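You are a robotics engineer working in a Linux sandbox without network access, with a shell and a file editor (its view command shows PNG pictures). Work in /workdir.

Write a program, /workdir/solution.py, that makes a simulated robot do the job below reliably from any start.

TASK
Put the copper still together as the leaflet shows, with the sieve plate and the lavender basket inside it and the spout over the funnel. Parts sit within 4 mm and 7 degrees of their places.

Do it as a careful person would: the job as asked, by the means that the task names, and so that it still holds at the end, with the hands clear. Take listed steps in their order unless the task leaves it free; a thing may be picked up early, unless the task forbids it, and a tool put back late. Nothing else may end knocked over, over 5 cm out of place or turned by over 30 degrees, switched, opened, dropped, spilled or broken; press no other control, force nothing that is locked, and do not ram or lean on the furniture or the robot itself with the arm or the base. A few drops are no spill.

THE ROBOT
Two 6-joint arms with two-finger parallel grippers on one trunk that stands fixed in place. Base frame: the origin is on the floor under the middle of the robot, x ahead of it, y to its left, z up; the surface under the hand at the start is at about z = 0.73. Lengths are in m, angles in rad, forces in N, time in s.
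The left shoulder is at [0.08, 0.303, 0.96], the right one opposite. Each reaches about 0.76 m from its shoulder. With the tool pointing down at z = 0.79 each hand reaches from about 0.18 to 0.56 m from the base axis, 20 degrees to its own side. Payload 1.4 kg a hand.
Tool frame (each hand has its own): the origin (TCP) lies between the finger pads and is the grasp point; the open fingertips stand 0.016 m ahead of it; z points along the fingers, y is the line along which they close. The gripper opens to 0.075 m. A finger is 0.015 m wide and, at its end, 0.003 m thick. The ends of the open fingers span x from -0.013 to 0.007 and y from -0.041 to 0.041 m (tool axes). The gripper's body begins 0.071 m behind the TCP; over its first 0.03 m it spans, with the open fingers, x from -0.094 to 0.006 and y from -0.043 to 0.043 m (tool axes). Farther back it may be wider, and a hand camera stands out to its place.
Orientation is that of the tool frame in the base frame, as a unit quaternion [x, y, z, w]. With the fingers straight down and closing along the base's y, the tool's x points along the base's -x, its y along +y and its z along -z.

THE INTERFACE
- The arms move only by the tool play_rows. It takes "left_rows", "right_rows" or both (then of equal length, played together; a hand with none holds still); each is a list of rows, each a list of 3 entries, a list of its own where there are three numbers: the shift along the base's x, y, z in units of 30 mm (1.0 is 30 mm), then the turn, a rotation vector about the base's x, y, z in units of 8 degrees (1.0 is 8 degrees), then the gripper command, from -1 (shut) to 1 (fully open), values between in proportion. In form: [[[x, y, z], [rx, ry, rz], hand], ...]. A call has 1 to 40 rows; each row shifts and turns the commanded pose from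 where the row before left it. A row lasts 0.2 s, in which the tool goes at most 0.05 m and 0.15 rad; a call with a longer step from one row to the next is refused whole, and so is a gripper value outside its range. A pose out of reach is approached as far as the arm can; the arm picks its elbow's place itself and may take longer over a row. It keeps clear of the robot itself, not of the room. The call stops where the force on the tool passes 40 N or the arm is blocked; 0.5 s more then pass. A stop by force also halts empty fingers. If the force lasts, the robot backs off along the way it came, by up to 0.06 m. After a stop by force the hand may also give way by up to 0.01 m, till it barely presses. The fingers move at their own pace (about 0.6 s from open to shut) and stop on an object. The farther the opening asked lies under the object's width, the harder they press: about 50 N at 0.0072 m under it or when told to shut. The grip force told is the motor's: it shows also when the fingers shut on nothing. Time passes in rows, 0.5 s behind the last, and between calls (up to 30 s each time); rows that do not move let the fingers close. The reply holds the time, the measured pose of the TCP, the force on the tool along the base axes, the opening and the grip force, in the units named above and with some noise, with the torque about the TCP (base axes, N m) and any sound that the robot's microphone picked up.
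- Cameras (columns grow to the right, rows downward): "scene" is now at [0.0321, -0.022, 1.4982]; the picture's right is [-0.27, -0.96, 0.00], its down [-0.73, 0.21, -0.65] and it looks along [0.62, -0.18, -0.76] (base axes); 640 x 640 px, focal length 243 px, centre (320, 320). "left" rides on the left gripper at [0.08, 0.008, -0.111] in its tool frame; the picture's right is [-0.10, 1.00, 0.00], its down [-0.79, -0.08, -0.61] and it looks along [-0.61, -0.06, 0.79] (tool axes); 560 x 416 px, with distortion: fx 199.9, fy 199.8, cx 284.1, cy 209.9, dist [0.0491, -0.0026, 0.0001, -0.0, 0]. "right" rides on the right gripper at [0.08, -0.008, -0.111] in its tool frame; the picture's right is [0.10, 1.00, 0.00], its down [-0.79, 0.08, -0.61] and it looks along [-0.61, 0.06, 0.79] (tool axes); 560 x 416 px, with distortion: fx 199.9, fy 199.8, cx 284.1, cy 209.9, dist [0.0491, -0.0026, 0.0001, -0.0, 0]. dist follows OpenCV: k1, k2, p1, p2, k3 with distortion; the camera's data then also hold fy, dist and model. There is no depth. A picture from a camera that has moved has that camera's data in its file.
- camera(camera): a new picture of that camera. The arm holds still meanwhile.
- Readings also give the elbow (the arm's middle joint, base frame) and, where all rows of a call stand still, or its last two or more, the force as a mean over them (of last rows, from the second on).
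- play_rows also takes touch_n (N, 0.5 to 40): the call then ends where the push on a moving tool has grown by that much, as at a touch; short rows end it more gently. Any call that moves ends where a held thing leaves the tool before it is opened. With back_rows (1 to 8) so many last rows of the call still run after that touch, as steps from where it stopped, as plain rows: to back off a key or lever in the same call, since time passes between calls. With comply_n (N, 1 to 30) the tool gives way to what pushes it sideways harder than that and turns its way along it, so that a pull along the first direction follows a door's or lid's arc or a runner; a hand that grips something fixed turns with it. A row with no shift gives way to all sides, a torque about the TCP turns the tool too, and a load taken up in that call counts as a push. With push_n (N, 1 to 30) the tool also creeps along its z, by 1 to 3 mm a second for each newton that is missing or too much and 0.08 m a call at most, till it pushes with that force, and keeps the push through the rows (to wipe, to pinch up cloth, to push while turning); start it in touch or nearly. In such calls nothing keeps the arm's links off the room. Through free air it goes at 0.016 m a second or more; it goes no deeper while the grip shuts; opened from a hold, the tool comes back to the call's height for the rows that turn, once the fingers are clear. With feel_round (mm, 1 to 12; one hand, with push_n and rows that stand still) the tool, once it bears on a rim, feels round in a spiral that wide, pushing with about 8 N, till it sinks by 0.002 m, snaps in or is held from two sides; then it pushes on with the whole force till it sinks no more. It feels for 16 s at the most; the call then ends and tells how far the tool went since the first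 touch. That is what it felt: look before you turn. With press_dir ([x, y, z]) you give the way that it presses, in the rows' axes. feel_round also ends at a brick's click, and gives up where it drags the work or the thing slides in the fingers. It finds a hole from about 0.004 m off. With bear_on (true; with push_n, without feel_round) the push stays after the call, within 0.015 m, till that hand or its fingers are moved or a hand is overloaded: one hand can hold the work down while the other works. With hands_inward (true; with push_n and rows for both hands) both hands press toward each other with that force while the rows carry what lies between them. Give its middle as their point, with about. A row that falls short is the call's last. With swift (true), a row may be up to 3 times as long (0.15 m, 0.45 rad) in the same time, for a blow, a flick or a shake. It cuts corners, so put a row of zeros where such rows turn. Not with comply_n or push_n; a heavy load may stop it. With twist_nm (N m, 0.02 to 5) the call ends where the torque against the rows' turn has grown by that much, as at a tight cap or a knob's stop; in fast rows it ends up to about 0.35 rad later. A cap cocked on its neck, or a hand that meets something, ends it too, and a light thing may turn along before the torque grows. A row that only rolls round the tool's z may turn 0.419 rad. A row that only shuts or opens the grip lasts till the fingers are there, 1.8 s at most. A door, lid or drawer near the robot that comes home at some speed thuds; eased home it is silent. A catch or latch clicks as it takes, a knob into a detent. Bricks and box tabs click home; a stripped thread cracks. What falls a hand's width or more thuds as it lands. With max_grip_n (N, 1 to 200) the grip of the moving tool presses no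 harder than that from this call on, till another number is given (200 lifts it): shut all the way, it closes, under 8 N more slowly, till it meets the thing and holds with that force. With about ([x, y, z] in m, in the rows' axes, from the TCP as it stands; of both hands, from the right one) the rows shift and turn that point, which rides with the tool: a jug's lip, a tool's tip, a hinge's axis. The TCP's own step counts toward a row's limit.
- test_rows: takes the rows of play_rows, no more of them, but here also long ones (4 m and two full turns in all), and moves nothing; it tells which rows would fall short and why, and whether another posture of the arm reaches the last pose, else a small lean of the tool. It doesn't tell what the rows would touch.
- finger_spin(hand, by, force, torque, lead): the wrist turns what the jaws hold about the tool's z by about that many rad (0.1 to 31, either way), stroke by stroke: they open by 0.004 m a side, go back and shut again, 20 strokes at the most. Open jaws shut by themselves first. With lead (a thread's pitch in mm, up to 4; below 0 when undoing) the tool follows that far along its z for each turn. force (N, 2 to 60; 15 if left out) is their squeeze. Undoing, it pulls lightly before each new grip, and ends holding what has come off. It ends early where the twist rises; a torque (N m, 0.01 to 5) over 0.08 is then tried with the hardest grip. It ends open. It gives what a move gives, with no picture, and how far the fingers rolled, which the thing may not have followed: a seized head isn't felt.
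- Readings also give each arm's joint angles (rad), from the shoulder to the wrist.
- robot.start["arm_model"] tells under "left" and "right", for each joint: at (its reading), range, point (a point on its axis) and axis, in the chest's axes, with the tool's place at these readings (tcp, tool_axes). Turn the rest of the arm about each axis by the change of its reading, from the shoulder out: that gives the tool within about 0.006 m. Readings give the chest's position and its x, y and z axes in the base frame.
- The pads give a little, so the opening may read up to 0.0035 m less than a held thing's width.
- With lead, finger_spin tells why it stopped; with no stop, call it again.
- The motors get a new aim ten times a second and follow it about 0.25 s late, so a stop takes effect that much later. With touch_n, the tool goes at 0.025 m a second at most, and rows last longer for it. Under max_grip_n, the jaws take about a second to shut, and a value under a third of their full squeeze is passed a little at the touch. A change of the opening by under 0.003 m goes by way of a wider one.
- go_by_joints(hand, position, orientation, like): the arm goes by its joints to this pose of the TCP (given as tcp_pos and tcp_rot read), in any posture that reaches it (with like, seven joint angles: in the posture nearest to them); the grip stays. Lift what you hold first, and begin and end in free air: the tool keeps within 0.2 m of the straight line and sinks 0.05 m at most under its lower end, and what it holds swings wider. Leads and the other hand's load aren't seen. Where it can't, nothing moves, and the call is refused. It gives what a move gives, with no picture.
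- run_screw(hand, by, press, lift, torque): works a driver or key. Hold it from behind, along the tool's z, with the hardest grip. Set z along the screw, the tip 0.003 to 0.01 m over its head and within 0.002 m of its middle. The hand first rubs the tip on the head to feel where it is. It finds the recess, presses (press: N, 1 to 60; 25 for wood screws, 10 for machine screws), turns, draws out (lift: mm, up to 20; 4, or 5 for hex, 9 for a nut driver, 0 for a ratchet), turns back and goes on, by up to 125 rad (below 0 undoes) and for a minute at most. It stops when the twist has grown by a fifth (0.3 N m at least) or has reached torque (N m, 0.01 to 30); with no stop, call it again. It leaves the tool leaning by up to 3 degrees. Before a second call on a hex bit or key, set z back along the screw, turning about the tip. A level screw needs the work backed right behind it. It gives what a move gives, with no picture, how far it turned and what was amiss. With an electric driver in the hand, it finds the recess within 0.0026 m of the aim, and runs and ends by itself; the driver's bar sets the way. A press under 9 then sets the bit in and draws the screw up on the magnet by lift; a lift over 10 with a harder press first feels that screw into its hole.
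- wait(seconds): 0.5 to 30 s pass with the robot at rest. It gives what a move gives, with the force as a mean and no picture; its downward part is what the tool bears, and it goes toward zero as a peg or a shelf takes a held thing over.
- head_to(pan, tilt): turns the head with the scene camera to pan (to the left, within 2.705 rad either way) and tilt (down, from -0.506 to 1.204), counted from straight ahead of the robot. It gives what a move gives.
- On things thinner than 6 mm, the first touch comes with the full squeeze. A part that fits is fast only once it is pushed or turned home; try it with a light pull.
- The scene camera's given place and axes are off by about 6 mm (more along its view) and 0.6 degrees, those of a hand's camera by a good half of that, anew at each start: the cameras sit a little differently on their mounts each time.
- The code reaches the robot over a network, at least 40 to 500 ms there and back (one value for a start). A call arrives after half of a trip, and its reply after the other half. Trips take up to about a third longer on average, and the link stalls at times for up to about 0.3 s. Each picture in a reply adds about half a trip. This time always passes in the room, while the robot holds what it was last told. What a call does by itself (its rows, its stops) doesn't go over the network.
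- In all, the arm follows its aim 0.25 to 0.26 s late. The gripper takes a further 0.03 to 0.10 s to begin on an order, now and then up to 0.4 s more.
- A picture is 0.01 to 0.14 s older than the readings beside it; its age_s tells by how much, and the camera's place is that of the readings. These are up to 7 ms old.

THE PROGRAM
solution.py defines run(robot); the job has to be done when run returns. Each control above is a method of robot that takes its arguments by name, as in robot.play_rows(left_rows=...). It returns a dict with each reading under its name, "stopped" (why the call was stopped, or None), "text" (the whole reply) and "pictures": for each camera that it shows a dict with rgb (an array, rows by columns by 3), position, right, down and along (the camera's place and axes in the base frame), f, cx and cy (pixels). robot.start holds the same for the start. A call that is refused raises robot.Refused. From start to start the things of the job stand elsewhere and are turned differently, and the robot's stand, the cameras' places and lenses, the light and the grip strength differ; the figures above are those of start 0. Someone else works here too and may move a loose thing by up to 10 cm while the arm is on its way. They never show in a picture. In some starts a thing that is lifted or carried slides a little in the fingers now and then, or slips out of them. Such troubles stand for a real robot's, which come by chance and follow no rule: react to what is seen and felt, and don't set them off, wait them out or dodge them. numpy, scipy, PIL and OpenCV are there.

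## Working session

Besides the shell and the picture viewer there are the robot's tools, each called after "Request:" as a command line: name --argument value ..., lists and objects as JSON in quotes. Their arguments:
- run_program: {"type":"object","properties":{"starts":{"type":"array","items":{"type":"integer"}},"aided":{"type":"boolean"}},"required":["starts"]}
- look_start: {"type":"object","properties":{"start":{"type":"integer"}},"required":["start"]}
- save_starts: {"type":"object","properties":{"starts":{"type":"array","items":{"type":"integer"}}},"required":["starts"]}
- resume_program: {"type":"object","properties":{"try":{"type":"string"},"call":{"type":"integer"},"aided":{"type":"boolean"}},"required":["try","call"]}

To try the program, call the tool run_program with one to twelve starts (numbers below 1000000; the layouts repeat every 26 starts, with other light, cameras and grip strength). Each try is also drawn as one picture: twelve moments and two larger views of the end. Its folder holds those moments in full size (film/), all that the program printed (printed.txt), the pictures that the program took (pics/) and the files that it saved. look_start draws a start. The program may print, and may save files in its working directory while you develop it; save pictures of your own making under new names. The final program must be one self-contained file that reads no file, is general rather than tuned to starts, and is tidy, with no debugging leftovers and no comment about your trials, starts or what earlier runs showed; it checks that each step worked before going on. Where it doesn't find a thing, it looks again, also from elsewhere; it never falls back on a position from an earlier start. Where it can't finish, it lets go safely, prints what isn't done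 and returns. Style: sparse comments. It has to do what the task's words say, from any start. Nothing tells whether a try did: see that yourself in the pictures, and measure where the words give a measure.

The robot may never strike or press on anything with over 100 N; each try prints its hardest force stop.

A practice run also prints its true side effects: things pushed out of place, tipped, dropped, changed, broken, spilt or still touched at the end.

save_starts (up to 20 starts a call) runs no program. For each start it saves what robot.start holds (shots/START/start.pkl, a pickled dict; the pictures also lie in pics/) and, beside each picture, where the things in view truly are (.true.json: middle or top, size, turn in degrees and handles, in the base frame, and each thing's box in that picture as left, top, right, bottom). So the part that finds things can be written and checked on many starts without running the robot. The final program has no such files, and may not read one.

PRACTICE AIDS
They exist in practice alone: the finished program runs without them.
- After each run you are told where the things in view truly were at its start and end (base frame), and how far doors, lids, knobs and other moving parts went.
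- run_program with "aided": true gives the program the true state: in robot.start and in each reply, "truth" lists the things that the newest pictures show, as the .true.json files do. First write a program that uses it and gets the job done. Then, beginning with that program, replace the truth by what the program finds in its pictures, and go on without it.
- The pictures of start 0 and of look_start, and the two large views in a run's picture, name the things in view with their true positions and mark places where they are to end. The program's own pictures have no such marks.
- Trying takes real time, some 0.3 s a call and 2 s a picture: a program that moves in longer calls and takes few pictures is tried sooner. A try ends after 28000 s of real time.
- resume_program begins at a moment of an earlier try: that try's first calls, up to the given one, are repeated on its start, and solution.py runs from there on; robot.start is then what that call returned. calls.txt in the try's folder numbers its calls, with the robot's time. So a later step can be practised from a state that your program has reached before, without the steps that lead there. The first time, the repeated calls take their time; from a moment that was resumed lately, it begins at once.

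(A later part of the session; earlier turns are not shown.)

View /tmp/a.png

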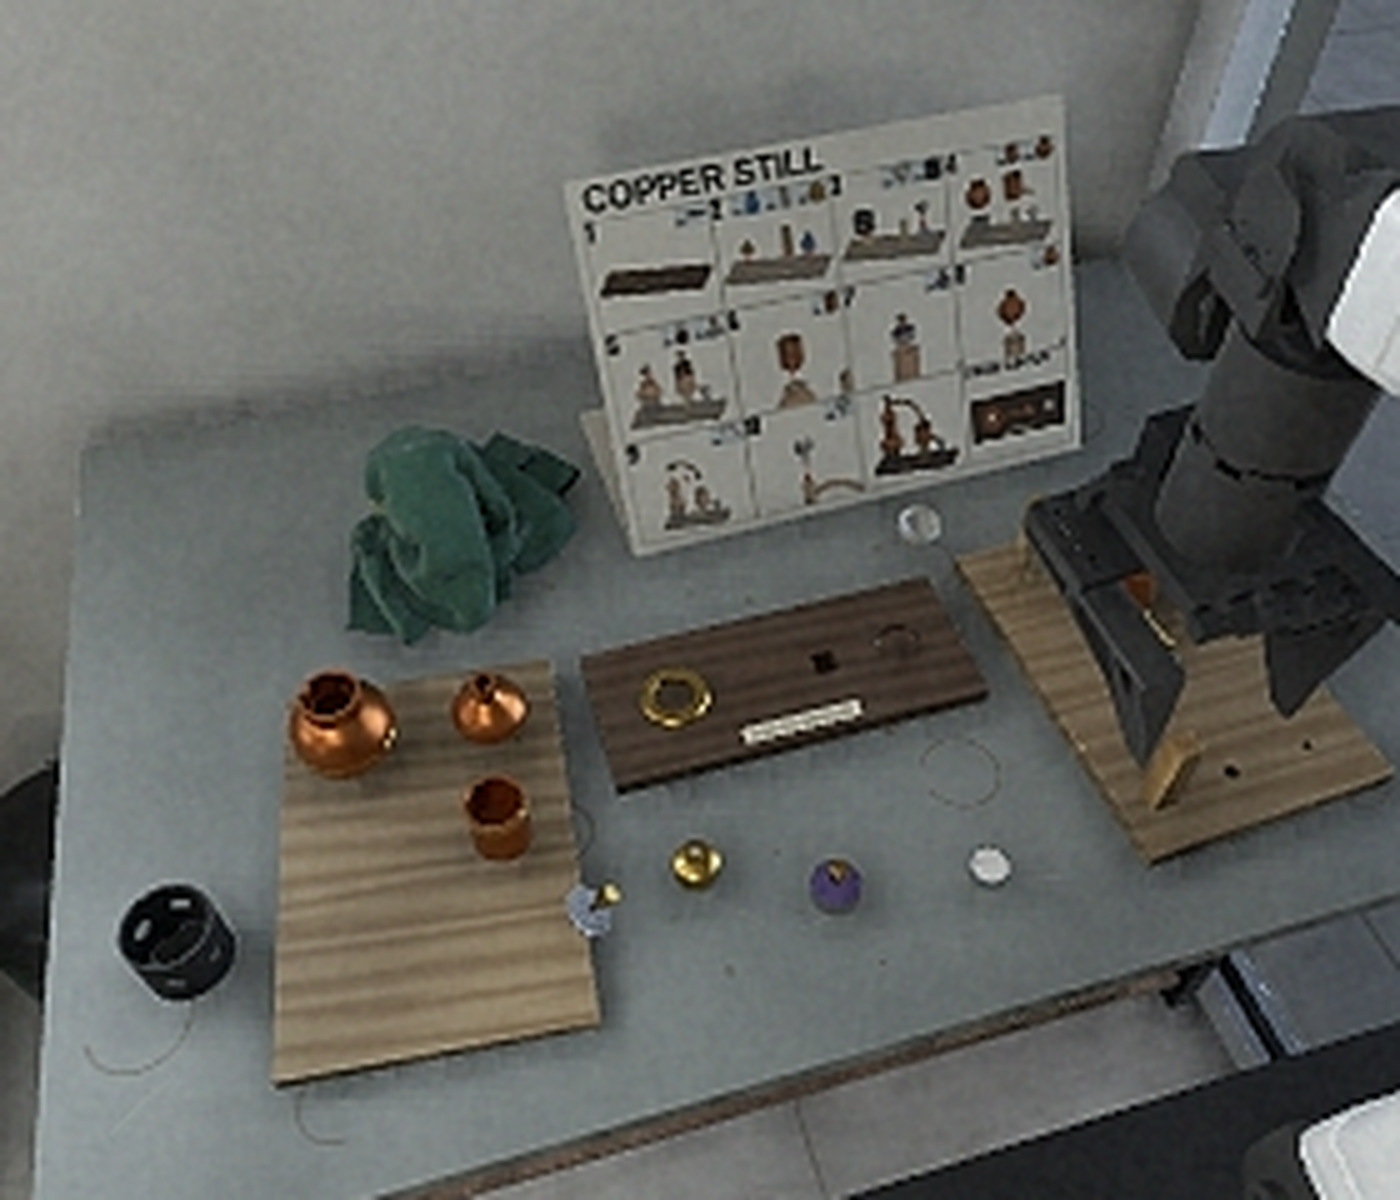

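View /tmp/b.png

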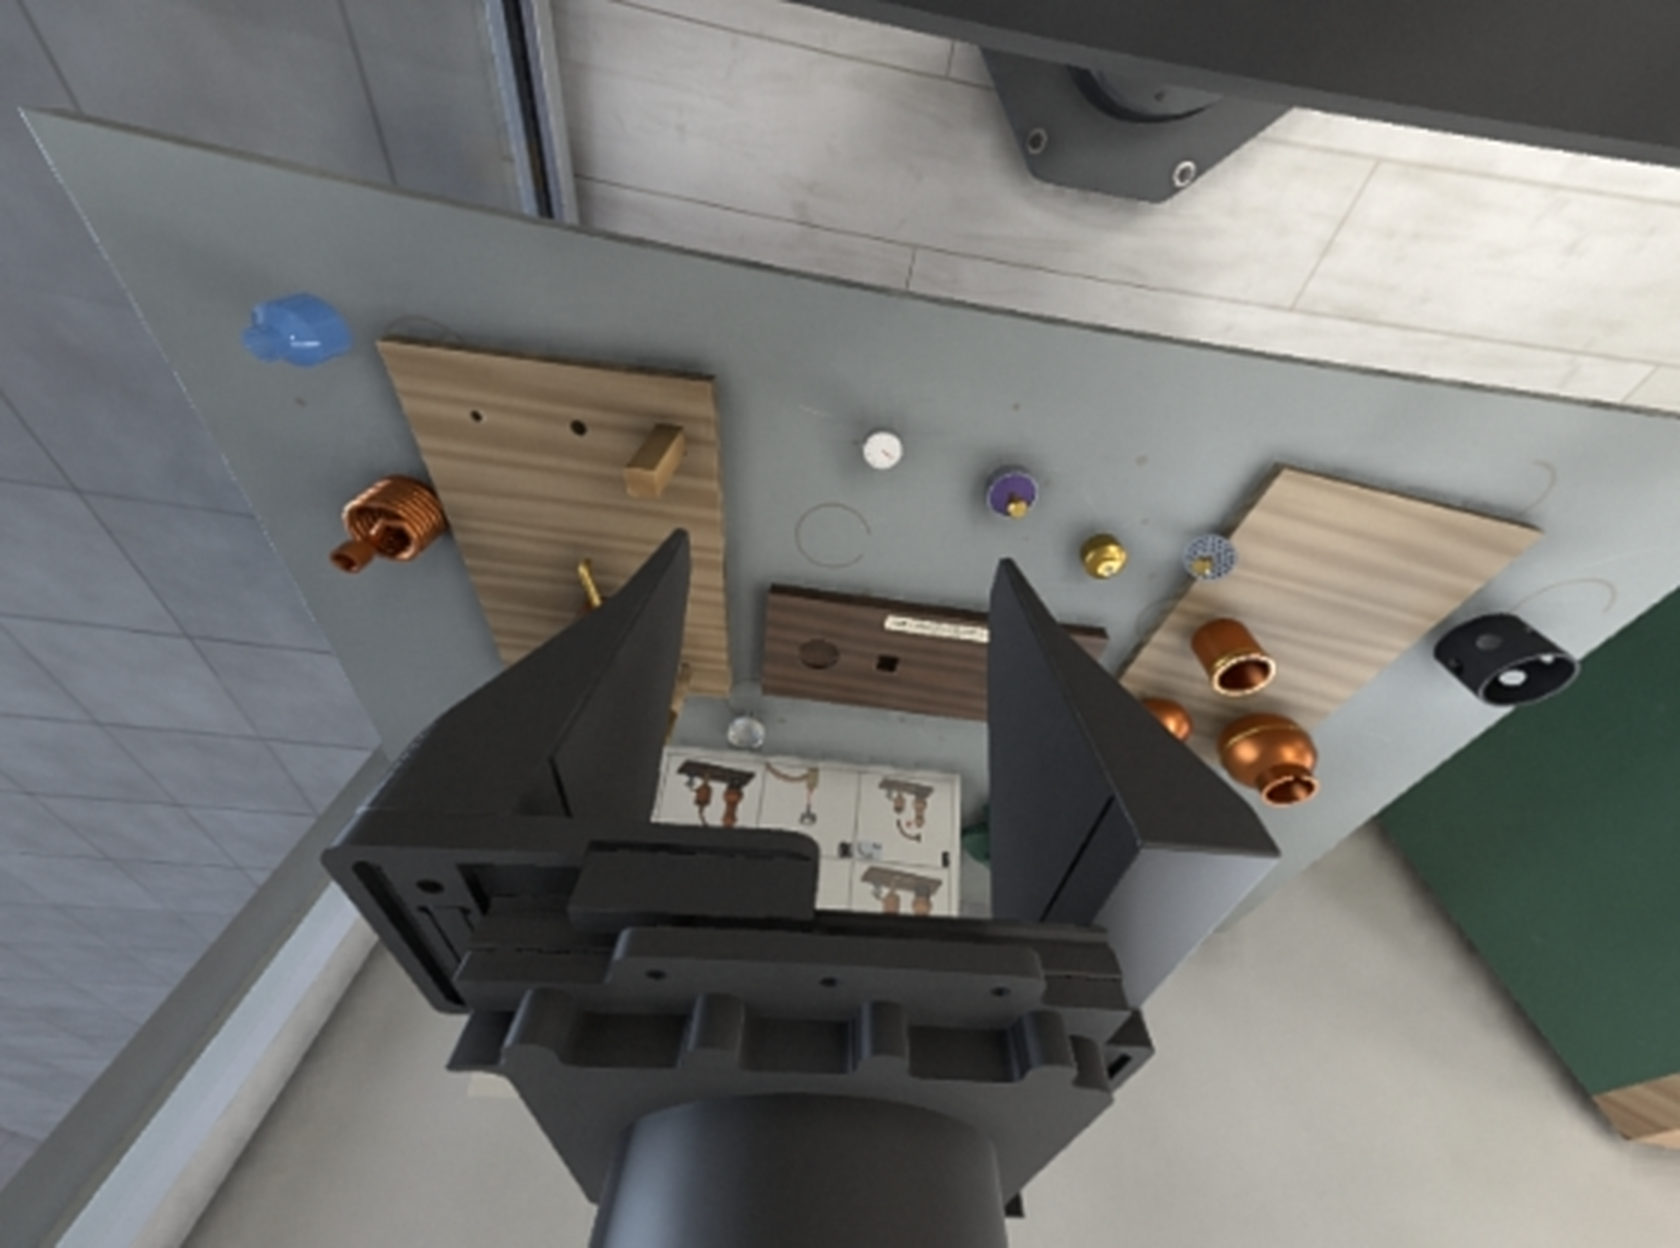

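Request:
save_starts --starts '[13,14,15,16,17,18,19,20,21,22,23,24,25,26,27,28,29]'

```text
shots/13: start.pkl, pics/000_scene.true.json, pics/000_right.true.json, pics/000_left.true.json
shots/14: start.pkl, pics/000_scene.true.json, pics/000_right.true.json, pics/000_left.true.json
shots/15: start.pkl, pics/000_scene.true.json, pics/000_right.true.json, pics/000_left.true.json
shots/16: start.pkl, pics/000_scene.true.json, pics/000_right.true.json, pics/000_left.true.json
shots/17: start.pkl, pics/000_scene.true.json, pics/000_right.true.json, pics/000_left.true.json
shots/18: start.pkl, pics/000_scene.true.json, pics/000_right.true.json, pics/000_left.true.json
shots/19: start.pkl, pics/000_scene.true.json, pics/000_right.true.json, pics/000_left.true.json
shots/20: start.pkl, pics/000_scene.true.json, pics/000_right.true.json, pics/000_left.true.json
shots/21: start.pkl, pics/000_scene.true.json, pics/000_right.true.json, pics/000_left.true.json
shots/22: start.pkl, pics/000_scene.true.json, pics/000_right.true.json, pics/000_left.true.json
shots/23: start.pkl, pics/000_scene.true.json, pics/000_right.true.json, pics/000_left.true.json
shots/24: start.pkl, pics/000_scene.true.json, pics/000_right.true.json, pics/000_left.true.json
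shots/25: start.pkl, pics/000_scene.true.json, pics/000_right.true.json, pics/000_left.true.json
shots/26: start.pkl, pics/000_scene.true.json, pics/000_right.true.json, pics/000_left.true.json
shots/27: start.pkl, pics/000_scene.true.json, pics/000_right.true.json, pics/000_left.true.json
shots/28: start.pkl, pics/000_scene.true.json, pics/000_right.true.json, pics/000_left.true.json
shots/29: start.pkl, pics/000_scene.true.json, pics/000_right.true.json, pics/000_left.true.json
```

```bash
cd /workdir; cat > lay.py <<'E'
import json,sys,glob,pickle
D={}
for s in sorted(int(p.split('/')[1]) for p in glob.glob('shots/*')):
    T={}
    for c in ['scene','left','right']:
        for t in json.load(open(f'shots/{s}/pics/000_{c}.true.json'))['things']: T[t['name']]=t
    D[s]=T
names=sorted({n for T in D.values() for n in T})
for n in names:
    print(n)
    print('   '+' | '.join('%d: %.2f %.2f z%.3f y%d'%(s,*T[n]['centre'],T[n]['yaw'])+(' T%d'%T[n]['tilt'] if T[n]['tilt'] else '') for s,T in D.items() if n in T))
E
python3 lay.py
```

```text
blue receiving flask
   0: 0.34 -0.66 z0.754 y-134 | 1: 0.49 -0.60 z0.770 y-144 | 2: 0.32 -0.27 z0.754 y104 | 3: 0.63 -0.27 z0.747 y-94 T90 | 4: 0.36 -0.56 z0.754 y-163 | 5: 0.47 -0.65 z0.754 y140 | 6: 0.39 -0.34 z0.770 y-78 | 7: 0.36 -0.23 z0.754 y94 | 8: 0.39 -0.30 z0.754 y-38 | 9: 0.37 -0.22 z0.770 y-87 | 10: 0.34 -0.59 z0.770 y175 | 11: 0.21 -0.35 z0.770 y97 | 12: 0.29 -0.32 z0.754 y16 | 13: 0.63 -0.24 z0.747 y-95 T90 | 14: 0.49 -0.06 z0.754 y36 | 15: 0.47 -0.47 z0.747 y-173 T90 | 16: 0.51 -0.40 z0.770 y16 | 17: 0.35 -0.45 z0.754 y161 | 18: 0.63 -0.36 z0.754 y90 | 19: 0.63 -0.37 z0.747 y-103 T90 | 20: 0.35 -0.22 z0.754 y-162 | 21: 0.60 -0.31 z0.754 y-125 | 22: 0.38 -0.40 z0.747 y-179 T90 | 23: 0.41 -0.57 z0.747 y166 T90 | 24: 0.52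 -0.07 z0.754 y78 | 25: 0.41 -0.39 z0.770 y101 | 26: 0.34 -0.66 z0.754 y-135 | 27: 0.49 -0.60 z0.770 y-144 | 28: 0.32 -0.27 z0.754 y104 | 29: 0.63 -0.27 z0.747 y-94 T90
boiler board
   0: 0.48 0.06 z0.736 y-95 | 1: 0.50 -0.04 z0.736 y-90 | 2: 0.40 0.12 z0.736 y-95 | 5: 0.47 0.05 z0.736 y-91 | 6: 0.39 0.16 z0.736 y-90 | 10: 0.43 0.01 z0.736 y-90 | 11: 0.34 0.31 z0.736 y-90 | 13: 0.43 0.31 z0.736 y-90 | 14: 0.31 0.31 z0.736 y-89 | 15: 0.39 0.26 z0.736 y-90 | 19: 0.45 0.10 z0.736 y-87 | 21: 0.43 0.31 z0.736 y-90 | 22: 0.43 0.31 z0.736 y-90 | 24: 0.39 0.31 z0.736 y-90 | 27: 0.50 -0.04 z0.736 y-90 | 28: 0.40 0.12 z0.736 y-95
cooler board
   3: 0.43 -0.26 z0.766 y-90 | 4: 0.48 -0.41 z0.766 y-92 | 5: 0.48 -0.51 z0.766 y-90 | 7: 0.48 -0.44 z0.766 y-89 | 8: 0.48 -0.61 z0.766 y-90 | 9: 0.39 -0.31 z0.766 y-90 | 12: 0.43 -0.56 z0.766 y-90 | 14: 0.35 -0.26 z0.766 y-90 | 16: 0.43 -0.31 z0.766 y-90 | 17: 0.48 -0.31 z0.766 y-90 | 18: 0.48 -0.51 z0.766 y-90 | 20: 0.48 -0.51 z0.766 y-91 | 23: 0.33 -0.42 z0.766 y-91 | 24: 0.38 -0.27 z0.766 y-83 | 25: 0.43 -0.36 z0.766 y-90 | 26: 0.48 -0.51 z0.766 y-87 | 28: 0.43 -0.46 z0.766 y-90 | 29: 0.43 -0.26 z0.766 y-90
cooling bucket
   0: 0.52 -0.50 z0.781 y-166 | 1: 0.47 -0.71 z0.781 y-69 | 2: 0.40 -0.51 z0.781 y93 | 3: 0.45 -0.30 z0.781 y-112 | 4: 0.46 -0.47 z0.781 y-126 | 5: 0.38 -0.24 z0.765 y172 | 6: 0.38 -0.55 z0.767 y-159 T8 | 7: 0.45 -0.55 z0.768 y120 T6 | 8: 0.46 -0.65 z0.781 y-173 | 9: 0.29 -0.34 z0.781 y-7 | 10: 0.34 -0.35 z0.765 y115 | 11: 0.36 -0.33 z0.781 y-177 | 12: 0.47 -0.72 z0.751 y20 T90 | 13: 0.48 -0.42 z0.751 y22 T90 | 14: 0.35 -0.22 z0.781 y-163 | 15: 0.35 -0.48 z0.765 y-131 | 16: 0.47 -0.25 z0.781 y-65 | 17: 0.46 -0.27 z0.781 y115 | 18: 0.48 -0.66 z0.770 y-128 T27 | 19: 0.31 -0.60 z0.765 y11 | 20: 0.44 -0.67 z0.765 y-73 | 21: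 0.45 -0.34 z0.781 y-19 | 22: 0.47 -0.31 z0.781 y-1 | 23: 0.31 -0.53 z0.781 y-99 | 24: 0.39 -0.37 z0.781 y-104 | 25: 0.50 -0.52 z0.751 y25 T90 | 26: 0.52 -0.50 z0.781 y-166 | 27: 0.47 -0.71 z0.781 y-69 | 28: 0.40 -0.51 z0.781 y93 | 29: 0.45 -0.30 z0.781 y-112
cooling coil
   0: 0.47 -0.64 z0.769 y104 | 1: 0.38 -0.34 z0.769 y124 | 2: 0.59 -0.33 z0.775 y-87 T26 | 3: 0.30 -0.39 z0.775 y9 T22 | 4: 0.45 -0.26 z0.769 y0 | 5: 0.45 -0.45 z0.785 y-111 | 6: 0.30 -0.22 z0.769 y-41 | 7: 0.34 -0.57 z0.769 y-3 | 8: 0.36 -0.41 z0.769 y-157 | 9: 0.42 -0.34 z0.785 y12 | 10: 0.59 -0.29 z0.769 y-111 | 11: 0.31 -0.24 z0.785 y134 | 12: 0.35 -0.42 z0.769 y-113 | 13: 0.48 -0.19 z0.785 y153 | 14: 0.37 -0.42 z0.755 y178 T90 | 15: 0.54 -0.14 z0.769 y82 | 16: 0.59 -0.05 z0.769 y-170 | 17: 0.46 -0.45 z0.769 y88 | 18: 0.49 -0.42 z0.785 y-99 | 19: 0.34 -0.21 z0.769 y49 | 20: 0.45 -0.47 z0.785 y-179 | 21: 0.44 -0.22 z0.785 y159 | 22: 0.57 0.06 z0.769 y25 | 23: 0.20 -0.52 z0.785 y-145 | 24: 0.38 -0.23 z0.785 y47 | 25: 0.46 -0.29 z0.785 y-179 | 26: 0.47 -0.64 z0.769 y104 | 27: 0.38 -0.34 z0.769 y124 | 28: 0.59 -0.33 z0.775 y-87 T26 | 29: 0.30 -0.39 z0.775 y9 T22
copper boiler
   0: 0.57 0.10 z0.773 y-95 | 1: 0.60 0.01 z0.773 y-90 | 2: 0.54 0.29 z0.765 y81 | 3: 0.64 0.45 z0.765 y-94 | 4: 0.62 0.29 z0.768 y36 T7 | 5: 0.56 0.10 z0.773 y-91 | 6: 0.59 0.26 z0.765 y-67 | 7: 0.57 0.20 z0.773 y-96 | 8: 0.58 0.01 z0.773 y-90 | 9: 0.48 0.31 z0.773 y-90 | 10: 0.64 0.16 z0.765 y-67 | 11: 0.43 0.36 z0.773 y-90 | 12: 0.42 0.16 z0.765 y-77 | 13: 0.53 0.36 z0.773 y-90 | 14: 0.59 0.42 z0.765 y-170 | 15: 0.48 0.31 z0.773 y-90 | 16: 0.66 0.40 z0.765 y-146 | 17: 0.65 0.41 z0.765 y-103 | 18: 0.58 0.11 z0.773 y-90 | 19: 0.66 0.21 z0.765 y31 | 20: 0.58 0.11 z0.773 y-90 | 21: 0.55 0.48 z0.765 y-145 | 22: 0.53 0.36 z0.773 y-90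 | 23: 0.43 0.21 z0.773 y-90 | 24: 0.48 0.36 z0.773 y-90 | 25: 0.65 0.36 z0.765 y-102 | 26: 0.57 0.10 z0.773 y-95 | 27: 0.60 0.01 z0.773 y-90 | 28: 0.54 0.29 z0.765 y81 | 29: 0.64 0.45 z0.765 y-94
copper column
   0: 0.47 0.01 z0.764 y-95 | 1: 0.50 -0.09 z0.764 y-90 | 2: 0.60 -0.03 z0.756 y115 | 3: 0.27 0.12 z0.756 y60 | 4: 0.48 0.11 z0.764 y-90 | 5: 0.66 0.21 z0.756 y-131 | 6: 0.53 -0.03 z0.756 y10 | 7: 0.60 0.33 z0.756 y17 | 8: 0.71 0.04 z0.756 y95 | 9: 0.52 0.40 z0.756 y73 | 10: 0.31 -0.23 z0.756 y-10 | 11: 0.33 0.45 z0.756 y-102 | 12: 0.30 0.17 z0.756 y-150 | 13: 0.30 0.16 z0.756 y98 | 14: 0.31 0.26 z0.764 y-89 | 15: 0.28 0.11 z0.756 y-131 | 16: 0.37 0.45 z0.756 y-77 | 17: 0.33 0.12 z0.756 y-155 | 18: 0.69 -0.13 z0.756 y-67 | 19: 0.63 -0.05 z0.756 y107 | 20: 0.51 0.24 z0.756 y-84 | 21: 0.43 0.26 z0.764 y-90 | 22: 0.32 0.18 z0.756 y-112 | 23: 0.49 -0.02 z0.756 y72 | 24: 0.54 0.09 z0.756 y61 | 25: 0.44 0.15 z0.764 y-91 | 26: 0.47 0.01 z0.764 y-95 | 27: 0.50 -0.09 z0.764 y-90 | 28: 0.60 -0.03 z0.756 y115 | 29: 0.27 0.12 z0.756 y60
lavender basket
   0: 0.37 -0.20 z0.749 y-60 | 1: 0.38 0.11 z0.749 y75 | 2: 0.36 -0.17 z0.749 y139 | 3: 0.60 0.05 z0.749 y-150 | 4: 0.47 0.20 z0.761 y75 | 5: 0.61 -0.03 z0.761 y-156 | 6: 0.33 0.29 z0.749 y-166 | 7: 0.38 0.20 z0.761 y111 | 8: 0.44 0.09 z0.749 y76 | 9: 0.49 0.23 z0.761 y114 | 10: 0.34 0.15 z0.749 y30 | 11: 0.48 0.44 z0.749 y-165 | 12: 0.52 0.05 z0.759 y89 T8 | 13: 0.48 0.16 z0.749 y-128 | 14: 0.42 0.26 z0.761 y-108 | 15: 0.39 0.28 z0.761 y-77 | 16: 0.58 0.23 z0.761 y21 | 17: 0.30 0.28 z0.744 y55 T116 | 18: 0.49 0.06 z0.761 y24 | 19: 0.59 -0.17 z0.749 y162 | 20: 0.62 -0.14 z0.749 y61 | 21: 0.36 0.11 z0.749 y-165 | 22: 0.40 0.43 z0.754 y73 T27 | 23: 0.48 0.29 z0.749 y-119 | 24: 0.26 0.44 z0.749 y6 | 25: 0.35 0.35 z0.749 y-7 | 26: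 0.37 -0.20 z0.749 y-61 | 27: 0.38 0.11 z0.749 y75 | 28: 0.36 -0.17 z0.749 y139 | 29: 0.60 0.05 z0.749 y-150
onion helmet
   0: 0.57 -0.00 z0.766 y-95 | 1: 0.33 -0.22 z0.758 y23 | 2: 0.49 0.06 z0.766 y-95 | 3: 0.56 0.12 z0.758 y-171 | 4: 0.58 0.11 z0.766 y-90 | 5: 0.45 0.22 z0.758 y82 | 6: 0.48 0.11 z0.766 y-90 | 7: 0.56 0.09 z0.766 y-96 | 8: 0.35 -0.19 z0.758 y-74 | 9: 0.44 0.14 z0.760 y-37 T7 | 10: 0.53 -0.04 z0.766 y-90 | 11: 0.20 0.12 z0.758 y152 | 12: 0.34 -0.22 z0.758 y117 | 13: 0.51 0.47 z0.758 y-175 | 15: 0.48 0.21 z0.766 y-90 | 16: 0.53 0.08 z0.758 y-8 | 17: 0.58 0.08 z0.758 y169 | 18: 0.33 -0.20 z0.758 y-94 | 19: 0.55 0.05 z0.766 y-87 | 20: 0.39 0.24 z0.758 y25 | 21: 0.45 0.50 z0.758 y152 | 22: 0.29 0.47 z0.758 y-78 | 23: 0.26 0.33 z0.758 y67 | 25: 0.54 0.15 z0.766 y-91 | 26: 0.57 -0.00 z0.766 y-95 | 27: 0.33 -0.22 z0.758 y23 | 28: 0.49 0.06 z0.766 y-95 | 29: 0.56 0.12 z0.758 y-171
porcelain funnel
   0: 0.65 -0.38 z0.745 y126 | 1: 0.37 -0.62 z0.749 y-92 | 2: 0.59 -0.51 z0.745 y21 | 3: 0.33 -0.25 z0.749 y-90 | 4: 0.58 -0.26 z0.745 y-158 | 5: 0.66 -0.21 z0.745 y31 | 6: 0.56 -0.49 z0.745 y22 | 7: 0.42 -0.23 z0.745 y-61 | 8: 0.32 -0.48 z0.745 y27 | 9: 0.35 -0.46 z0.745 y-39 | 10: 0.59 -0.49 z0.745 y-170 | 11: 0.18 -0.26 z0.745 y92 | 12: 0.60 -0.66 z0.745 y82 | 13: 0.33 -0.25 z0.749 y-90 | 14: 0.32 -0.41 z0.745 y-68 | 15: 0.26 -0.33 z0.741 y-139 T60 | 16: 0.45 -0.46 z0.745 y161 | 17: 0.62 -0.15 z0.745 y166 | 18: 0.33 -0.32 z0.745 y118 | 19: 0.34 -0.29 z0.745 y141 | 20: 0.33 -0.30 z0.745 y-146 | 21: 0.30 -0.41 z0.745 y166 | 22: 0.31 -0.07 z0.745 y95 | 23: 0.31 -0.29 z0.745 y72 | 24: 0.26 -0.07 z0.745 y140 | 25: 0.30 -0.47 z0.745 y101 | 26: 0.65 -0.38 z0.745 y126 | 27: 0.37 -0.62 z0.749 y-92 | 29: 0.33 -0.25 z0.749 y-90
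sieve plate
   0: 0.40 -0.05 z0.751 y150 T41 | 1: 0.42 0.04 z0.755 y102 | 2: 0.30 0.04 z0.755 y27 | 3: 0.35 0.07 z0.743 y0 | 4: 0.35 0.31 z0.743 y-147 | 5: 0.49 0.13 z0.755 y-170 | 6: 0.31 0.00 z0.743 y119 | 7: 0.34 -0.01 z0.743 y-131 | 8: 0.35 -0.02 z0.755 y99 | 9: 0.52 0.15 z0.751 y155 T43 | 10: 0.39 0.01 z0.755 y139 | 11: 0.22 0.01 z0.743 y-29 | 12: 0.34 -0.07 z0.755 y-34 | 13: 0.57 0.14 z0.743 y-66 | 14: 0.39 0.37 z0.754 y-145 T9 | 15: 0.32 0.38 z0.743 y-91 | 16: 0.41 0.30 z0.755 y-92 | 17: 0.48 0.17 z0.755 y-122 | 18: 0.48 0.13 z0.755 y146 | 19: 0.32 0.24 z0.743 y176 | 20: 0.34 -0.01 z0.755 y90 | 21: 0.29 0.44 z0.743 y42 | 22: 0.35 0.11 z0.743 y139 | 23: 0.21 0.03 z0.743 y-30 | 24: 0.45 0.44 z0.743 y-69 | 25: 0.44 0.23 z0.755 y-73 | 26: 0.40 -0.05 z0.751 y150 T41 | 27: 0.42 0.04 z0.755 y102 | 28: 0.30 0.04 z0.755 y27 | 29: 0.35 0.07 z0.743 y0
spirit burner
   0: 0.41 -0.12 z0.746 y-32 | 1: 0.45 0.12 z0.746 y97 | 2: 0.35 0.09 z0.758 y-150 | 3: 0.61 0.26 z0.745 y-83 T90 | 4: 0.35 0.22 z0.758 y6 | 5: 0.47 0.00 z0.756 y-108 T11 | 6: 0.39 0.13 z0.758 y166 | 7: 0.47 0.23 z0.758 y89 | 8: 0.41 -0.04 z0.758 y-66 | 9: 0.31 0.40 z0.742 y-160 T131 | 10: 0.34 -0.13 z0.746 y70 | 11: 0.27 0.18 z0.746 y-169 | 12: 0.36 0.07 z0.758 y-2 | 13: 0.39 0.26 z0.758 y173 | 14: 0.32 0.33 z0.758 y4 | 15: 0.33 0.28 z0.758 y80 | 16: 0.41 0.23 z0.758 y-32 | 17: 0.51 0.10 z0.746 y-103 | 18: 0.47 0.01 z0.757 y-166 T17 | 19: 0.28 0.17 z0.745 y88 T90 | 20: 0.48 0.01 z0.754 y6 | 21: 0.33 0.19 z0.746 y164 | 22: 0.29 0.07 z0.746 y25 | 23: 0.27 0.04 z0.746 y172 | 24: 0.33 0.29 z0.758 y-15 | 25: 0.51 0.23 z0.758 y8 | 26: 0.41 -0.12 z0.746 y-32 | 27: 0.45 0.12 z0.746 y97 | 28: 0.35 0.09 z0.758 y-150 | 29: 0.61 0.26 z0.745 y-83 T90
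square pillar
   0: 0.37 -0.44 z0.773 y-87 | 1: 0.38 -0.56 z0.773 y-92 | 2: 0.33 -0.39 z0.773 y-90 | 3: 0.33 -0.19 z0.773 y-90 | 4: 0.38 -0.34 z0.773 y-92 | 5: 0.38 -0.44 z0.773 y-90 | 6: 0.28 -0.34 z0.773 y-90 | 7: 0.37 -0.37 z0.773 y-89 | 8: 0.38 -0.54 z0.773 y-90 | 9: 0.28 -0.24 z0.773 y-90 | 10: 0.33 -0.49 z0.773 y-90 | 11: 0.25 -0.19 z0.773 y-92 | 12: 0.33 -0.49 z0.773 y-90 | 13: 0.33 -0.19 z0.773 y-90 | 14: 0.25 -0.18 z0.773 y-90 | 15: 0.31 -0.26 z0.773 y-87 | 16: 0.33 -0.24 z0.773 y-90 | 17: 0.38 -0.24 z0.773 y-90 | 18: 0.38 -0.44 z0.773 y-90 | 19: 0.33 -0.39 z0.773 y-90 | 20: 0.37 -0.44 z0.773 y-91 | 21: 0.33 -0.19 z0.773 y-90 | 22: 0.33 -0.19 z0.773 y-90 | 23: 0.23 -0.35 z0.773 y-91 | 24: 0.27 -0.21 z0.773 y-83 | 25: 0.33 -0.29 z0.773 y-90 | 26: 0.37 -0.44 z0.773 y-87 | 27: 0.37 -0.56 z0.773 y-92 | 28: 0.33 -0.39 z0.773 y-90 | 29: 0.33 -0.19 z0.773 y-90
still base
   0: 0.55 -0.22 z0.741 y-89 | 1: 0.50 -0.31 z0.741 y-91 | 2: 0.46 -0.16 z0.741 y-89 | 3: 0.46 -0.07 z0.741 y-5 | 4: 0.47 -0.09 z0.741 y-26 | 5: 0.52 -0.23 z0.741 y-90 | 6: 0.41 -0.12 z0.741 y-90 | 7: 0.53 -0.16 z0.741 y-84 | 8: 0.54 -0.33 z0.741 y76 | 9: 0.39 -0.04 z0.741 y-27 | 10: 0.47 -0.28 z0.741 y-90 | 11: 0.42 0.02 z0.741 y76 | 12: 0.52 -0.29 z0.741 y-94 | 13: 0.45 -0.02 z0.741 y162 | 14: 0.31 0.03 z0.741 y56 | 15: 0.40 -0.03 z0.741 y-92 | 16: 0.38 -0.03 z0.741 y-95 | 17: 0.48 -0.04 z0.741 y1 | 18: 0.48 -0.20 z0.741 y-87 | 19: 0.46 -0.18 z0.741 y-93 | 20: 0.47 -0.22 z0.741 y-80 | 21: 0.49 0.04 z0.741 y-88 | 22: 0.46 0.01 z0.741 y-87 | 23: 0.31 -0.13 z0.741 y3 | 24: 0.42 0.02 z0.741 y-93 | 25: 0.42 -0.07 z0.741 y-55 | 26: 0.55 -0.22 z0.741 y-90 | 27: 0.50 -0.31 z0.741 y-91 | 28: 0.46 -0.16 z0.741 y-89 | 29: 0.46 -0.07 z0.741 y-5
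stove ring
   0: 0.45 0.22 z0.754 y-94 | 1: 0.53 0.11 z0.754 y12 | 2: 0.35 0.26 z0.754 y59 | 3: 0.31 0.45 z0.754 y-176 | 4: 0.52 0.30 z0.754 y50 | 5: 0.35 0.20 z0.754 y-116 | 6: 0.31 0.17 z0.766 y167 | 7: 0.39 0.29 z0.760 y83 T13 | 8: 0.56 0.10 z0.754 y-74 | 9: 0.35 0.23 z0.766 y-85 | 10: 0.42 0.16 z0.754 y60 | 11: 0.23 0.26 z0.766 y-133 | 12: 0.52 0.13 z0.761 y-5 T16 | 13: 0.40 0.47 z0.754 y55 | 14: 0.29 0.41 z0.766 y94 | 15: 0.40 0.39 z0.754 y89 | 16: 0.51 0.33 z0.766 y-149 | 17: 0.46 0.41 z0.754 y-108 | 18: 0.53 0.21 z0.754 y-142 | 19: 0.46 0.15 z0.766 y17 | 20: 0.60 0.21 z0.754 y151 | 21: 0.30 0.33 z0.766 y-20 | 22: 0.41 0.34 z0.766 y-87 | 23: 0.40 0.30 z0.754 y-162 | 24: 0.42 0.23 z0.766 y72 | 25: 0.45 0.34 z0.754 y160 | 26: 0.45 0.22 z0.754 y-94 | 27: 0.53 0.11 z0.754 y12 | 28: 0.35 0.26 z0.754 y59 | 29: 0.31 0.45 z0.754 y-176
swan neck
   0: 0.59 -0.50 z0.782 y-87 | 1: 0.59 -0.63 z0.782 y-92 | 2: 0.55 -0.46 z0.782 y-90 | 3: 0.55 -0.26 z0.782 y-90 | 4: 0.59 -0.42 z0.782 y-92 | 6: 0.50 -0.41 z0.782 y-90 | 7: 0.59 -0.43 z0.782 y-89 | 8: 0.60 -0.61 z0.782 y-90 | 9: 0.50 -0.31 z0.782 y-90 | 10: 0.55 -0.56 z0.782 y-90 | 11: 0.46 -0.27 z0.782 y-92 | 12: 0.55 -0.56 z0.782 y-90 | 13: 0.55 -0.26 z0.782 y-90 | 14: 0.47 -0.26 z0.782 y-90 | 15: 0.53 -0.32 z0.782 y-87 | 16: 0.55 -0.31 z0.782 y-90 | 17: 0.60 -0.31 z0.782 y-90 | 18: 0.60 -0.51 z0.782 y-90 | 19: 0.55 -0.46 z0.782 y-90 | 20: 0.59 -0.51 z0.782 y-91 | 21: 0.55 -0.26 z0.782 y-90 | 22: 0.55 -0.26 z0.782 y-90 | 23: 0.45 -0.42 z0.782 y-91 | 24: 0.49 -0.25 z0.782 y-83 | 25: 0.55 -0.36 z0.782 y-90 | 26: 0.59 -0.50 z0.782 y-87 | 27: 0.59 -0.63 z0.782 y-92 | 28: 0.55 -0.46 z0.782 y-90 | 29: 0.55 -0.26 z0.782 y-90
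thermometer
   0: 0.35 -0.30 z0.745 y-158 | 1: 0.38 -0.48 z0.745 y15 | 2: 0.29 -0.35 z0.745 y-3 | 3: 0.37 -0.41 z0.745 y150 | 4: 0.33 -0.24 z0.745 y-117 | 5: 0.37 -0.32 z0.745 y-38 | 6: 0.23 -0.36 z0.745 y-56 | 7: 0.65 -0.26 z0.745 y179 | 8: 0.48 -0.73 z0.745 y-60 | 9: 0.46 -0.43 z0.745 y16 | 10: 0.48 -0.45 z0.745 y145 | 11: 0.20 -0.10 z0.745 y121 | 12: 0.28 -0.42 z0.745 y47 | 13: 0.34 -0.39 z0.745 y7 | 14: 0.20 -0.20 z0.745 y-124 | 15: 0.29 -0.10 z0.745 y33 | 16: 0.33 -0.36 z0.748 y-90 | 17: 0.40 -0.16 z0.745 y-136 | 18: 0.33 -0.52 z0.745 y-120 | 19: 0.28 -0.47 z0.745 y-172 | 20: 0.62 -0.36 z0.745 y-44 | 21: 0.31 -0.02 z0.745 y159 | 22: 0.61 -0.20 z0.745 y97 | 23: 0.24 -0.28 z0.745 y-35 | 24: 0.47 -0.36 z0.745 y45 | 25: 0.37 -0.49 z0.745 y-4 | 26: 0.35 -0.30 z0.745 y-158 | 27: 0.38 -0.48 z0.745 y15 | 28: 0.29 -0.35 z0.745 y-3 | 29: 0.37 -0.41 z0.745 y150
```

```bash
cd /workdir; cat > solution.py <<'E'
import numpy as np, os, sys, time, pickle
from scipy.spatial.transform import Rotation as Rot
DOWN=np.array([[-1,0,0],[0,1,0],[0,0,-1.]])
def ori(head,tilt,roll=0):
    return Rot.from_euler('z',head,degrees=True).as_matrix()@Rot.from_euler('y',-tilt,degrees=True).as_matrix()@DOWN@Rot.from_euler('z',roll,degrees=True).as_matrix()
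def run(robot):
    print(os.getcwd(), os.listdir('.'), sys.version, os.cpu_count())
    print(os.path.exists('/workdir/lay.py'))
    print(dir(robot))
    st={'r':robot.start}
    def go(h,p,R,g=1):
        r=st['r']
        p0=np.array(r[h+'_tcp_pos']);R0=Rot.from_quat(r[h+'_tcp_rot']).as_matrix()
        d=np.array(p)-p0;w=Rot.from_matrix(R@R0.T).as_rotvec()
        n=int(max(np.linalg.norm(d)/.03,np.linalg.norm(w)/.12))+1
        rows=[[list(d/n/.03),list(np.degrees(w)/n/8),g]]*n
        t=time.time()
        r=st['r']=robot.play_rows(**{h+'_rows':rows})
        print('goal',p,Rot.from_matrix(R).as_quat().round(3),time.time()-t,list(r.get('pictures',{})))
        print(r['text'])
    go('right',[.45,-.3,1.0],ori(0,30))
    robot.camera(camera='right')
    go('right',[.62,-.3,.98],ori(0,50))
    r=robot.camera(camera='right')
    print(r['text'],r.keys())
    go('right',[.68,-.3,.95],ori(0,70))
    robot.camera(camera='right')
    go('right',[.68,-.3,.88],ori(0,60))
    robot.camera(camera='right')
    go('right',[.68,-.22,.95],ori(0,70))
    robot.camera(camera='right')
    go('right',[.68,-.38,.95],ori(0,70))
    robot.camera(camera='right')
    print(robot.test_rows(right_rows=[[[10,0,0],[0,0,0],1]]))
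    r=robot.head_to(pan=-.3,tilt=.9)
    print(r['text'])
E
```

```text
(no output)
```

Request:
run_program --starts '[0]' --aided true

```text
start 0: the program ran to its end; ended at 17 s after 14 calls; force stops 0; side effects: none; picture: runs/004_start0/film.png
truly, at the start (base frame, m): still base middle [0.547, -0.224, 0.741], turned -89.0 degrees; spirit burner middle [0.412, -0.117, 0.746], turned -32.0 degrees; stove ring middle [0.446, 0.219, 0.754], turned -94.0 degrees; copper boiler middle [0.575, 0.1, 0.773], turned -95.0 degrees; sieve plate middle [0.398, -0.047, 0.751], turned 150.0 degrees; copper column middle [0.469, 0.005, 0.764], turned -95.0 degrees; lavender basket middle [0.371, -0.203, 0.749], turned -60.0 degrees; onion helmet middle [0.566, -0.004, 0.766], turned -95.0 degrees; square pillar middle [0.37, -0.443, 0.773], turned -87.0 degrees; blue receiving flask middle [0.343, -0.655, 0.754], turned -134.0 degrees; porcelain funnel middle [0.654, -0.378, 0.745], turned 126.0 degrees; cooling bucket middle [0.518, -0.496, 0.781], turned -166.0 degrees; cooling coil middle [0.465, -0.638, 0.769], turned 104.0 degrees; swan neck middle [0.591, -0.499, 0.782], turned -87.0 degrees; thermometer middle [0.348, -0.301, 0.745], turned -158.0 degrees; boiler board middle [0.479, 0.056, 0.736], turned -95.0 degrees
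truly, at the end (base frame, m): still base middle [0.547, -0.224, 0.741], turned -89.0 degrees; spirit burner middle [0.412, -0.117, 0.746], turned -32.0 degrees; stove ring middle [0.446, 0.219, 0.754], turned -94.0 degrees; copper boiler middle [0.575, 0.1, 0.773], turned -95.0 degrees; sieve plate middle [0.398, -0.047, 0.751], turned 150.0 degrees; copper column middle [0.469, 0.005, 0.764], turned -95.0 degrees; lavender basket middle [0.371, -0.203, 0.749], turned -60.0 degrees; onion helmet middle [0.566, -0.004, 0.766], turned -95.0 degrees; square pillar middle [0.37, -0.443, 0.773], turned -87.0 degrees; porcelain funnel middle [0.654, -0.378, 0.745], turned 126.0 degrees; cooling bucket middle [0.518, -0.496, 0.781], turned -166.0 degrees; swan neck middle [0.591, -0.499, 0.782], turned -87.0 degrees; thermometer middle [0.348, -0.301, 0.745], turned -158.0 degrees; still leaflet middle [0.809, -0.353, 0.863], turned -88.0 degrees; cooler board middle [0.479, -0.506, 0.766], turned -87.0 degrees; boiler board middle [0.479, 0.056, 0.736], turned -95.0 degrees
.043, 0.043, 0.052], 'yaw': -95.0, 'tilt': 0, 'foot_top_z': [0.738, 0.79]}, {'name': 'lavender basket', 'centre': [0.371, -0.203, 0.749], 'size': [0.034, 0.034, 0.038], 'yaw': -60.0, 'tilt': 0, 'foot_top_z': [0.73, 0.768]}, {'name': 'onion helmet', 'centre': [0.566, -0.004, 0.766], 'size': [0.056, 0.056, 0.056], 'yaw': -95.0, 'tilt': 0, 'foot_top_z': [0.738, 0.794]}, {'name': 'square pillar', 'centre': [0.37, -0.443, 0.773], 'size': [0.018, 0.018, 0.078], 'yaw': -87.0, 'tilt': 0, 'foot_top_z': [0.734, 0.812]}, {'name': 'porcelain funnel', 'centre': [0.654, -0.378, 0.745], 'size': [0.034, 0.034, 0.03], 'yaw': 126.0, 'tilt': 0, 'foot_top_z': [0.73, 0.76]}, {'name': 'cooling bucket', 'centre': [0.518, -0.496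, 0.781], 'size': [0.094, 0.057, 0.07], 'yaw': -166.0, 'tilt': 0, 'foot_top_z': [0.746, 0.816]}, {'name': 'thermometer', 'centre': [0.348, -0.301, 0.745], 'size': [0.026, 0.026, 0.031], 'yaw': -158.0, 'tilt': 0, 'foot_top_z': [0.73, 0.761]}, {'name': 'still leaflet', 'centre': [0.809, -0.353, 0.863], 'size': [0.42, 0.193, 0.265], 'yaw': -88.0, 'tilt': 0, 'foot_top_z': [0.73, 0.995]}, {'name': 'cooler board', 'centre': [0.479, -0.506, 0.766], 'size': [0.2, 0.29, 0.072], 'yaw': -87.0, 'tilt': 0, 'foot_top_z': [0.73, 0.802]}, {'name': 'boiler board', 'centre': [0.479, 0.056, 0.736], 'size': [0.2, 0.29, 0.012], 'yaw': -95.0, 'tilt': 0, 'foot_top_z': [0.73, 0.742]}, {'name': 'green t-shirt', 'centre': [0.763, -0.006, 0.762], 'corners': [[0.81, -0.123, 0.738], [0.862, -0.05, 0.732], [0.692, 0.094, 0.734], [0.662, 0.045, 0.734]], 'top_z': 0.841, 'own_corners': [[0.684, -0.01, 0.731], [0.756, -0.002, 0.731], [0.812, -0.104, 0.731], [0.708, 0.071, 0.731]], 'lies_open': 0.21, 'neck': [0.847, -0.028, 0.735]}], 'pictures': {}}
t: 17.0
left_tcp_pos: [0.3152, 0.3477, 0.9449]
left_tcp_rot: [-0.001, 1.0, 0.006, -0.002]
left_contact_force: [-0.1, 0.3, -0.2]
left_moment: [-0.02, -0.01, 0.0]
left_grip_width: 0.075
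left_grip_force: 0.0
left_joint angles: [-0.152, 0.129, 0.0, 1.829, 1.185, 1.583, -0.15]
left_elbow: [0.1129, 0.3082, 1.222]
right_tcp_pos: [0.6778, -0.3796, 0.9532]
right_tcp_rot: [0.005, 0.817, -0.002, 0.576]
right_contact_force: [0.0, 0.5, -0.3]
right_moment: [0.02, -0.02, -0.03]
right_grip_width: 0.075
right_grip_force: 0.2
right_joint angles: [-0.162, 0.648, 0.0, 1.552, -0.283, 1.426, -0.049]
right_elbow: [0.237, -0.3291, 1.1712]
chest position: [-0.0, -0.0001, 0.96]
chest axes: [[1.0, 0.0, 0.0], [0.0, 1.0, 0.0], [0.0, 0.0, 1.0]]
head pan, tilt: [-0.3, 0.899]
```

```bash
cd /workdir; ls -R runs/004_start0; cut -c1-600 runs/004_start0/printed.txt | grep -v -E "^left|^chest" | head -130; cat runs/004_start0/calls.txt | cut -c1-200
```

```text
runs/004_start0:
calls.txt
film
film.png
pics
printed.txt
solution.py

runs/004_start0/film:
00_0s.png
01_0s.png
02_5s.png
03_5s.png
04_5s.png
05_12s.png
06_12s.png
07_17s.png
08_17s.png
09_17s.png
10_17s.png
11_17s.png

runs/004_start0/pics:
000_left.json
000_left.png
000_right.json
000_right.png
000_scene.json
000_scene.png
002_right.json
002_right.png
004_right.json
004_right.png
007_right.json
007_right.png
009_right.json
009_right.png
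012_right.json
012_right.png
014_right.json
014_right.png
/workdir/runs/004_start0 ['.link', 'solution.py', 'printed.txt', 'pics'] 3.13.15 (main, Aug  5 2026, 12:25:43) [GCC 15.3.0] 2
True
['Refused', '__class__', '__delattr__', '__dict__', '__dir__', '__doc__', '__eq__', '__firstlineno__', '__format__', '__ge__', '__getattr__', '__getattribute__', '__getstate__', '__gt__', '__hash__', '__init__', '__init_subclass__', '__le__', '__lt__', '__module__', '__ne__', '__new__', '__reduce__', '__reduce_ex__', '__repr__', '__setattr__', '__sizeof__', '__static_attributes__', '__str__', '__subclasshook__', '__weakref__', '_answer', '_n', 'start']
goal [0.45, -0.3, 1.0] [0.    0.966 0.    0.259] 1.5446147918701172 []
t: 2.2
right_tcp_pos: [0.448, -0.2991, 0.9999]
right_tcp_rot: [0.0, 0.965, 0.002, 0.261]
right_contact_force: [-0.4, -0.1, 0.1]
right_moment: [-0.01, 0.02, 0.03]
right_grip_width: 0.075
right_grip_force: 0.2
right_joint angles: [0.0, 0.126, 0.0, 1.655, 0.834, 1.567, 0.0]
right_elbow: [0.1132, -0.3001, 1.222]
right joints allow a turn about the tool's z of: [2.094, -2.094]
head pan, tilt: [-0.274, 0.866]
goal [0.62, -0.3, 0.98] [0.    0.906 0.    0.423] 2.4416704177856445 []
t: 5.0
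right_tcp_pos: [0.6192, -0.299, 0.9798]
right_tcp_rot: [-0.002, 0.908, -0.002, 0.419]
right_contact_force: [3.5, -0.3, 1.0]
right_moment: [-0.01, 0.05, 0.05]
right_grip_width: 0.075
right_grip_force: 0.0
right_joint angles: [0.003, 0.531, 0.0, 1.354, 0.393, 1.574, -0.003]
right_elbow: [0.2138, -0.2999, 1.1879]
right joints allow a turn about the tool's z of: [2.094, -2.094]
head pan, tilt: [-0.274, 0.866]
taken dict_keys(['stopped', 'text', 'taken', 'truth', 'pictures'])
goal [0.68, -0.3, 0.95] [0.    0.819 0.    0.574] 1.4669899940490723 []
t: 7.2
right_tcp_pos: [0.6824, -0.3005, 0.9549]
right_tcp_rot: [0.0, 0.819, 0.001, 0.573]
right_contact_force: [-2.6, 0.6, 0.2]
right_moment: [0.0, 0.01, -0.02]
right_grip_width: 0.075
right_grip_force: 0.0
right_joint angles: [-0.002, 0.639, 0.0, 1.553, -0.272, 1.569, 0.0]
right_elbow: [0.237, -0.3001, 1.1721]
right joints allow a turn about the tool's z of: [1.92, -2.094]
head pan, tilt: [-0.274, 0.866]
goal [0.68, -0.3, 0.88] [0.    0.866 0.    0.5  ] 1.4356403350830078 []
t: 9.6
right_tcp_pos: [0.68, -0.2981, 0.8801]
right_tcp_rot: [0.001, 0.863, 0.001, 0.505]
right_contact_force: [-4.2, 0.0, 0.3]
right_moment: [-0.03, 0.0, 0.01]
right_grip_width: 0.075
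right_grip_force: 0.1
right_joint angles: [0.003, 0.78, 0.0, 1.489, -0.187, 1.573, 0.003]
right_elbow: [0.2662, -0.2993, 1.1478]
right joints allow a turn about the tool's z of: [2.094, -2.094]
head pan, tilt: [-0.274, 0.866]
goal [0.68, -0.22, 0.95] [0.    0.819 0.    0.574] 1.2183427810668945 []
t: 11.8
right_tcp_pos: [0.6804, -0.2227, 0.9424]
right_tcp_rot: [-0.001, 0.824, -0.001, 0.566]
right_contact_force: [-1.2, -0.7, -0.4]
right_moment: [-0.01, -0.04, 0.06]
right_grip_width: 0.075
right_grip_force: 0.1
right_joint angles: [0.159, 0.675, 0.0, 1.527, -0.26, 1.719, 0.054]
right_elbow: [0.2432, -0.2712, 1.1661]
right joints allow a turn about the tool's z of: [1.92, -2.094]
head pan, tilt: [-0.274, 0.866]
goal [0.68, -0.38, 0.95] [0.    0.819 0.    0.574] 2.3854286670684814 []
t: 14.6
right_tcp_pos: [0.6776, -0.3799, 0.9521]
right_tcp_rot: [0.004, 0.818, -0.002, 0.576]
right_contact_force: [-3.7, 0.7, -0.5]
right_moment: [0.02, -0.03, -0.05]
right_grip_width: 0.075
right_grip_force: 0.0
right_joint angles: [-0.164, 0.648, 0.0, 1.552, -0.283, 1.426, -0.051]
right_elbow: [0.2369, -0.3291, 1.17]
right joints allow a turn about the tool's z of: [2.094, -1.92]
head pan, tilt: [-0.274, 0.866]
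{'stopped': None, 'text': 'right hand would fall short: row 1 (row 1: the arm is stretched; short by 0.188 m and 0.0 rad; no clear posture reaches the last pose from here)', 'right hand would fall short': 'row 1 (row 1: the arm is stretched; short by 0.188 m and 0.0 rad; no clear posture reaches the last pose from here)', 'truth': [{'name': 'still base', 'centre': [0.547, -0.224, 0.741], 'size': [0.29, 0.12, 0.022], 'yaw': -89.0, 'tilt': 0, 'foot_top_z': [0.73, 0.752]}, {'name': 'spirit burner', 'centre': [0.412, -0.117, 0.746], 'size': [0.03, 0.03, 0.032], 'yaw': -32.0, 'tilt': 0, 'foot_top_z
t: 17.0
right_tcp_pos: [0.6778, -0.3796, 0.9532]
right_tcp_rot: [0.005, 0.817, -0.002, 0.576]
right_contact_force: [0.0, 0.5, -0.3]
right_moment: [0.02, -0.02, -0.03]
right_grip_width: 0.075
right_grip_force: 0.2
right_joint angles: [-0.162, 0.648, 0.0, 1.552, -0.283, 1.426, -0.049]
right_elbow: [0.237, -0.3291, 1.1712]
head pan, tilt: [-0.3, 0.899]
1 2.2 s play_rows
2 2.6 s camera
3 5.0 s play_rows
4 5.5 s camera
5 7.2 s play_rows
6 7.6 s camera
7 9.6 s play_rows
8 9.9 s camera
9 11.8 s play_rows
10 12.2 s camera
11 14.6 s play_rows
12 15.0 s camera
13 15.6 s test_rows
14 17.0 s head_to
```

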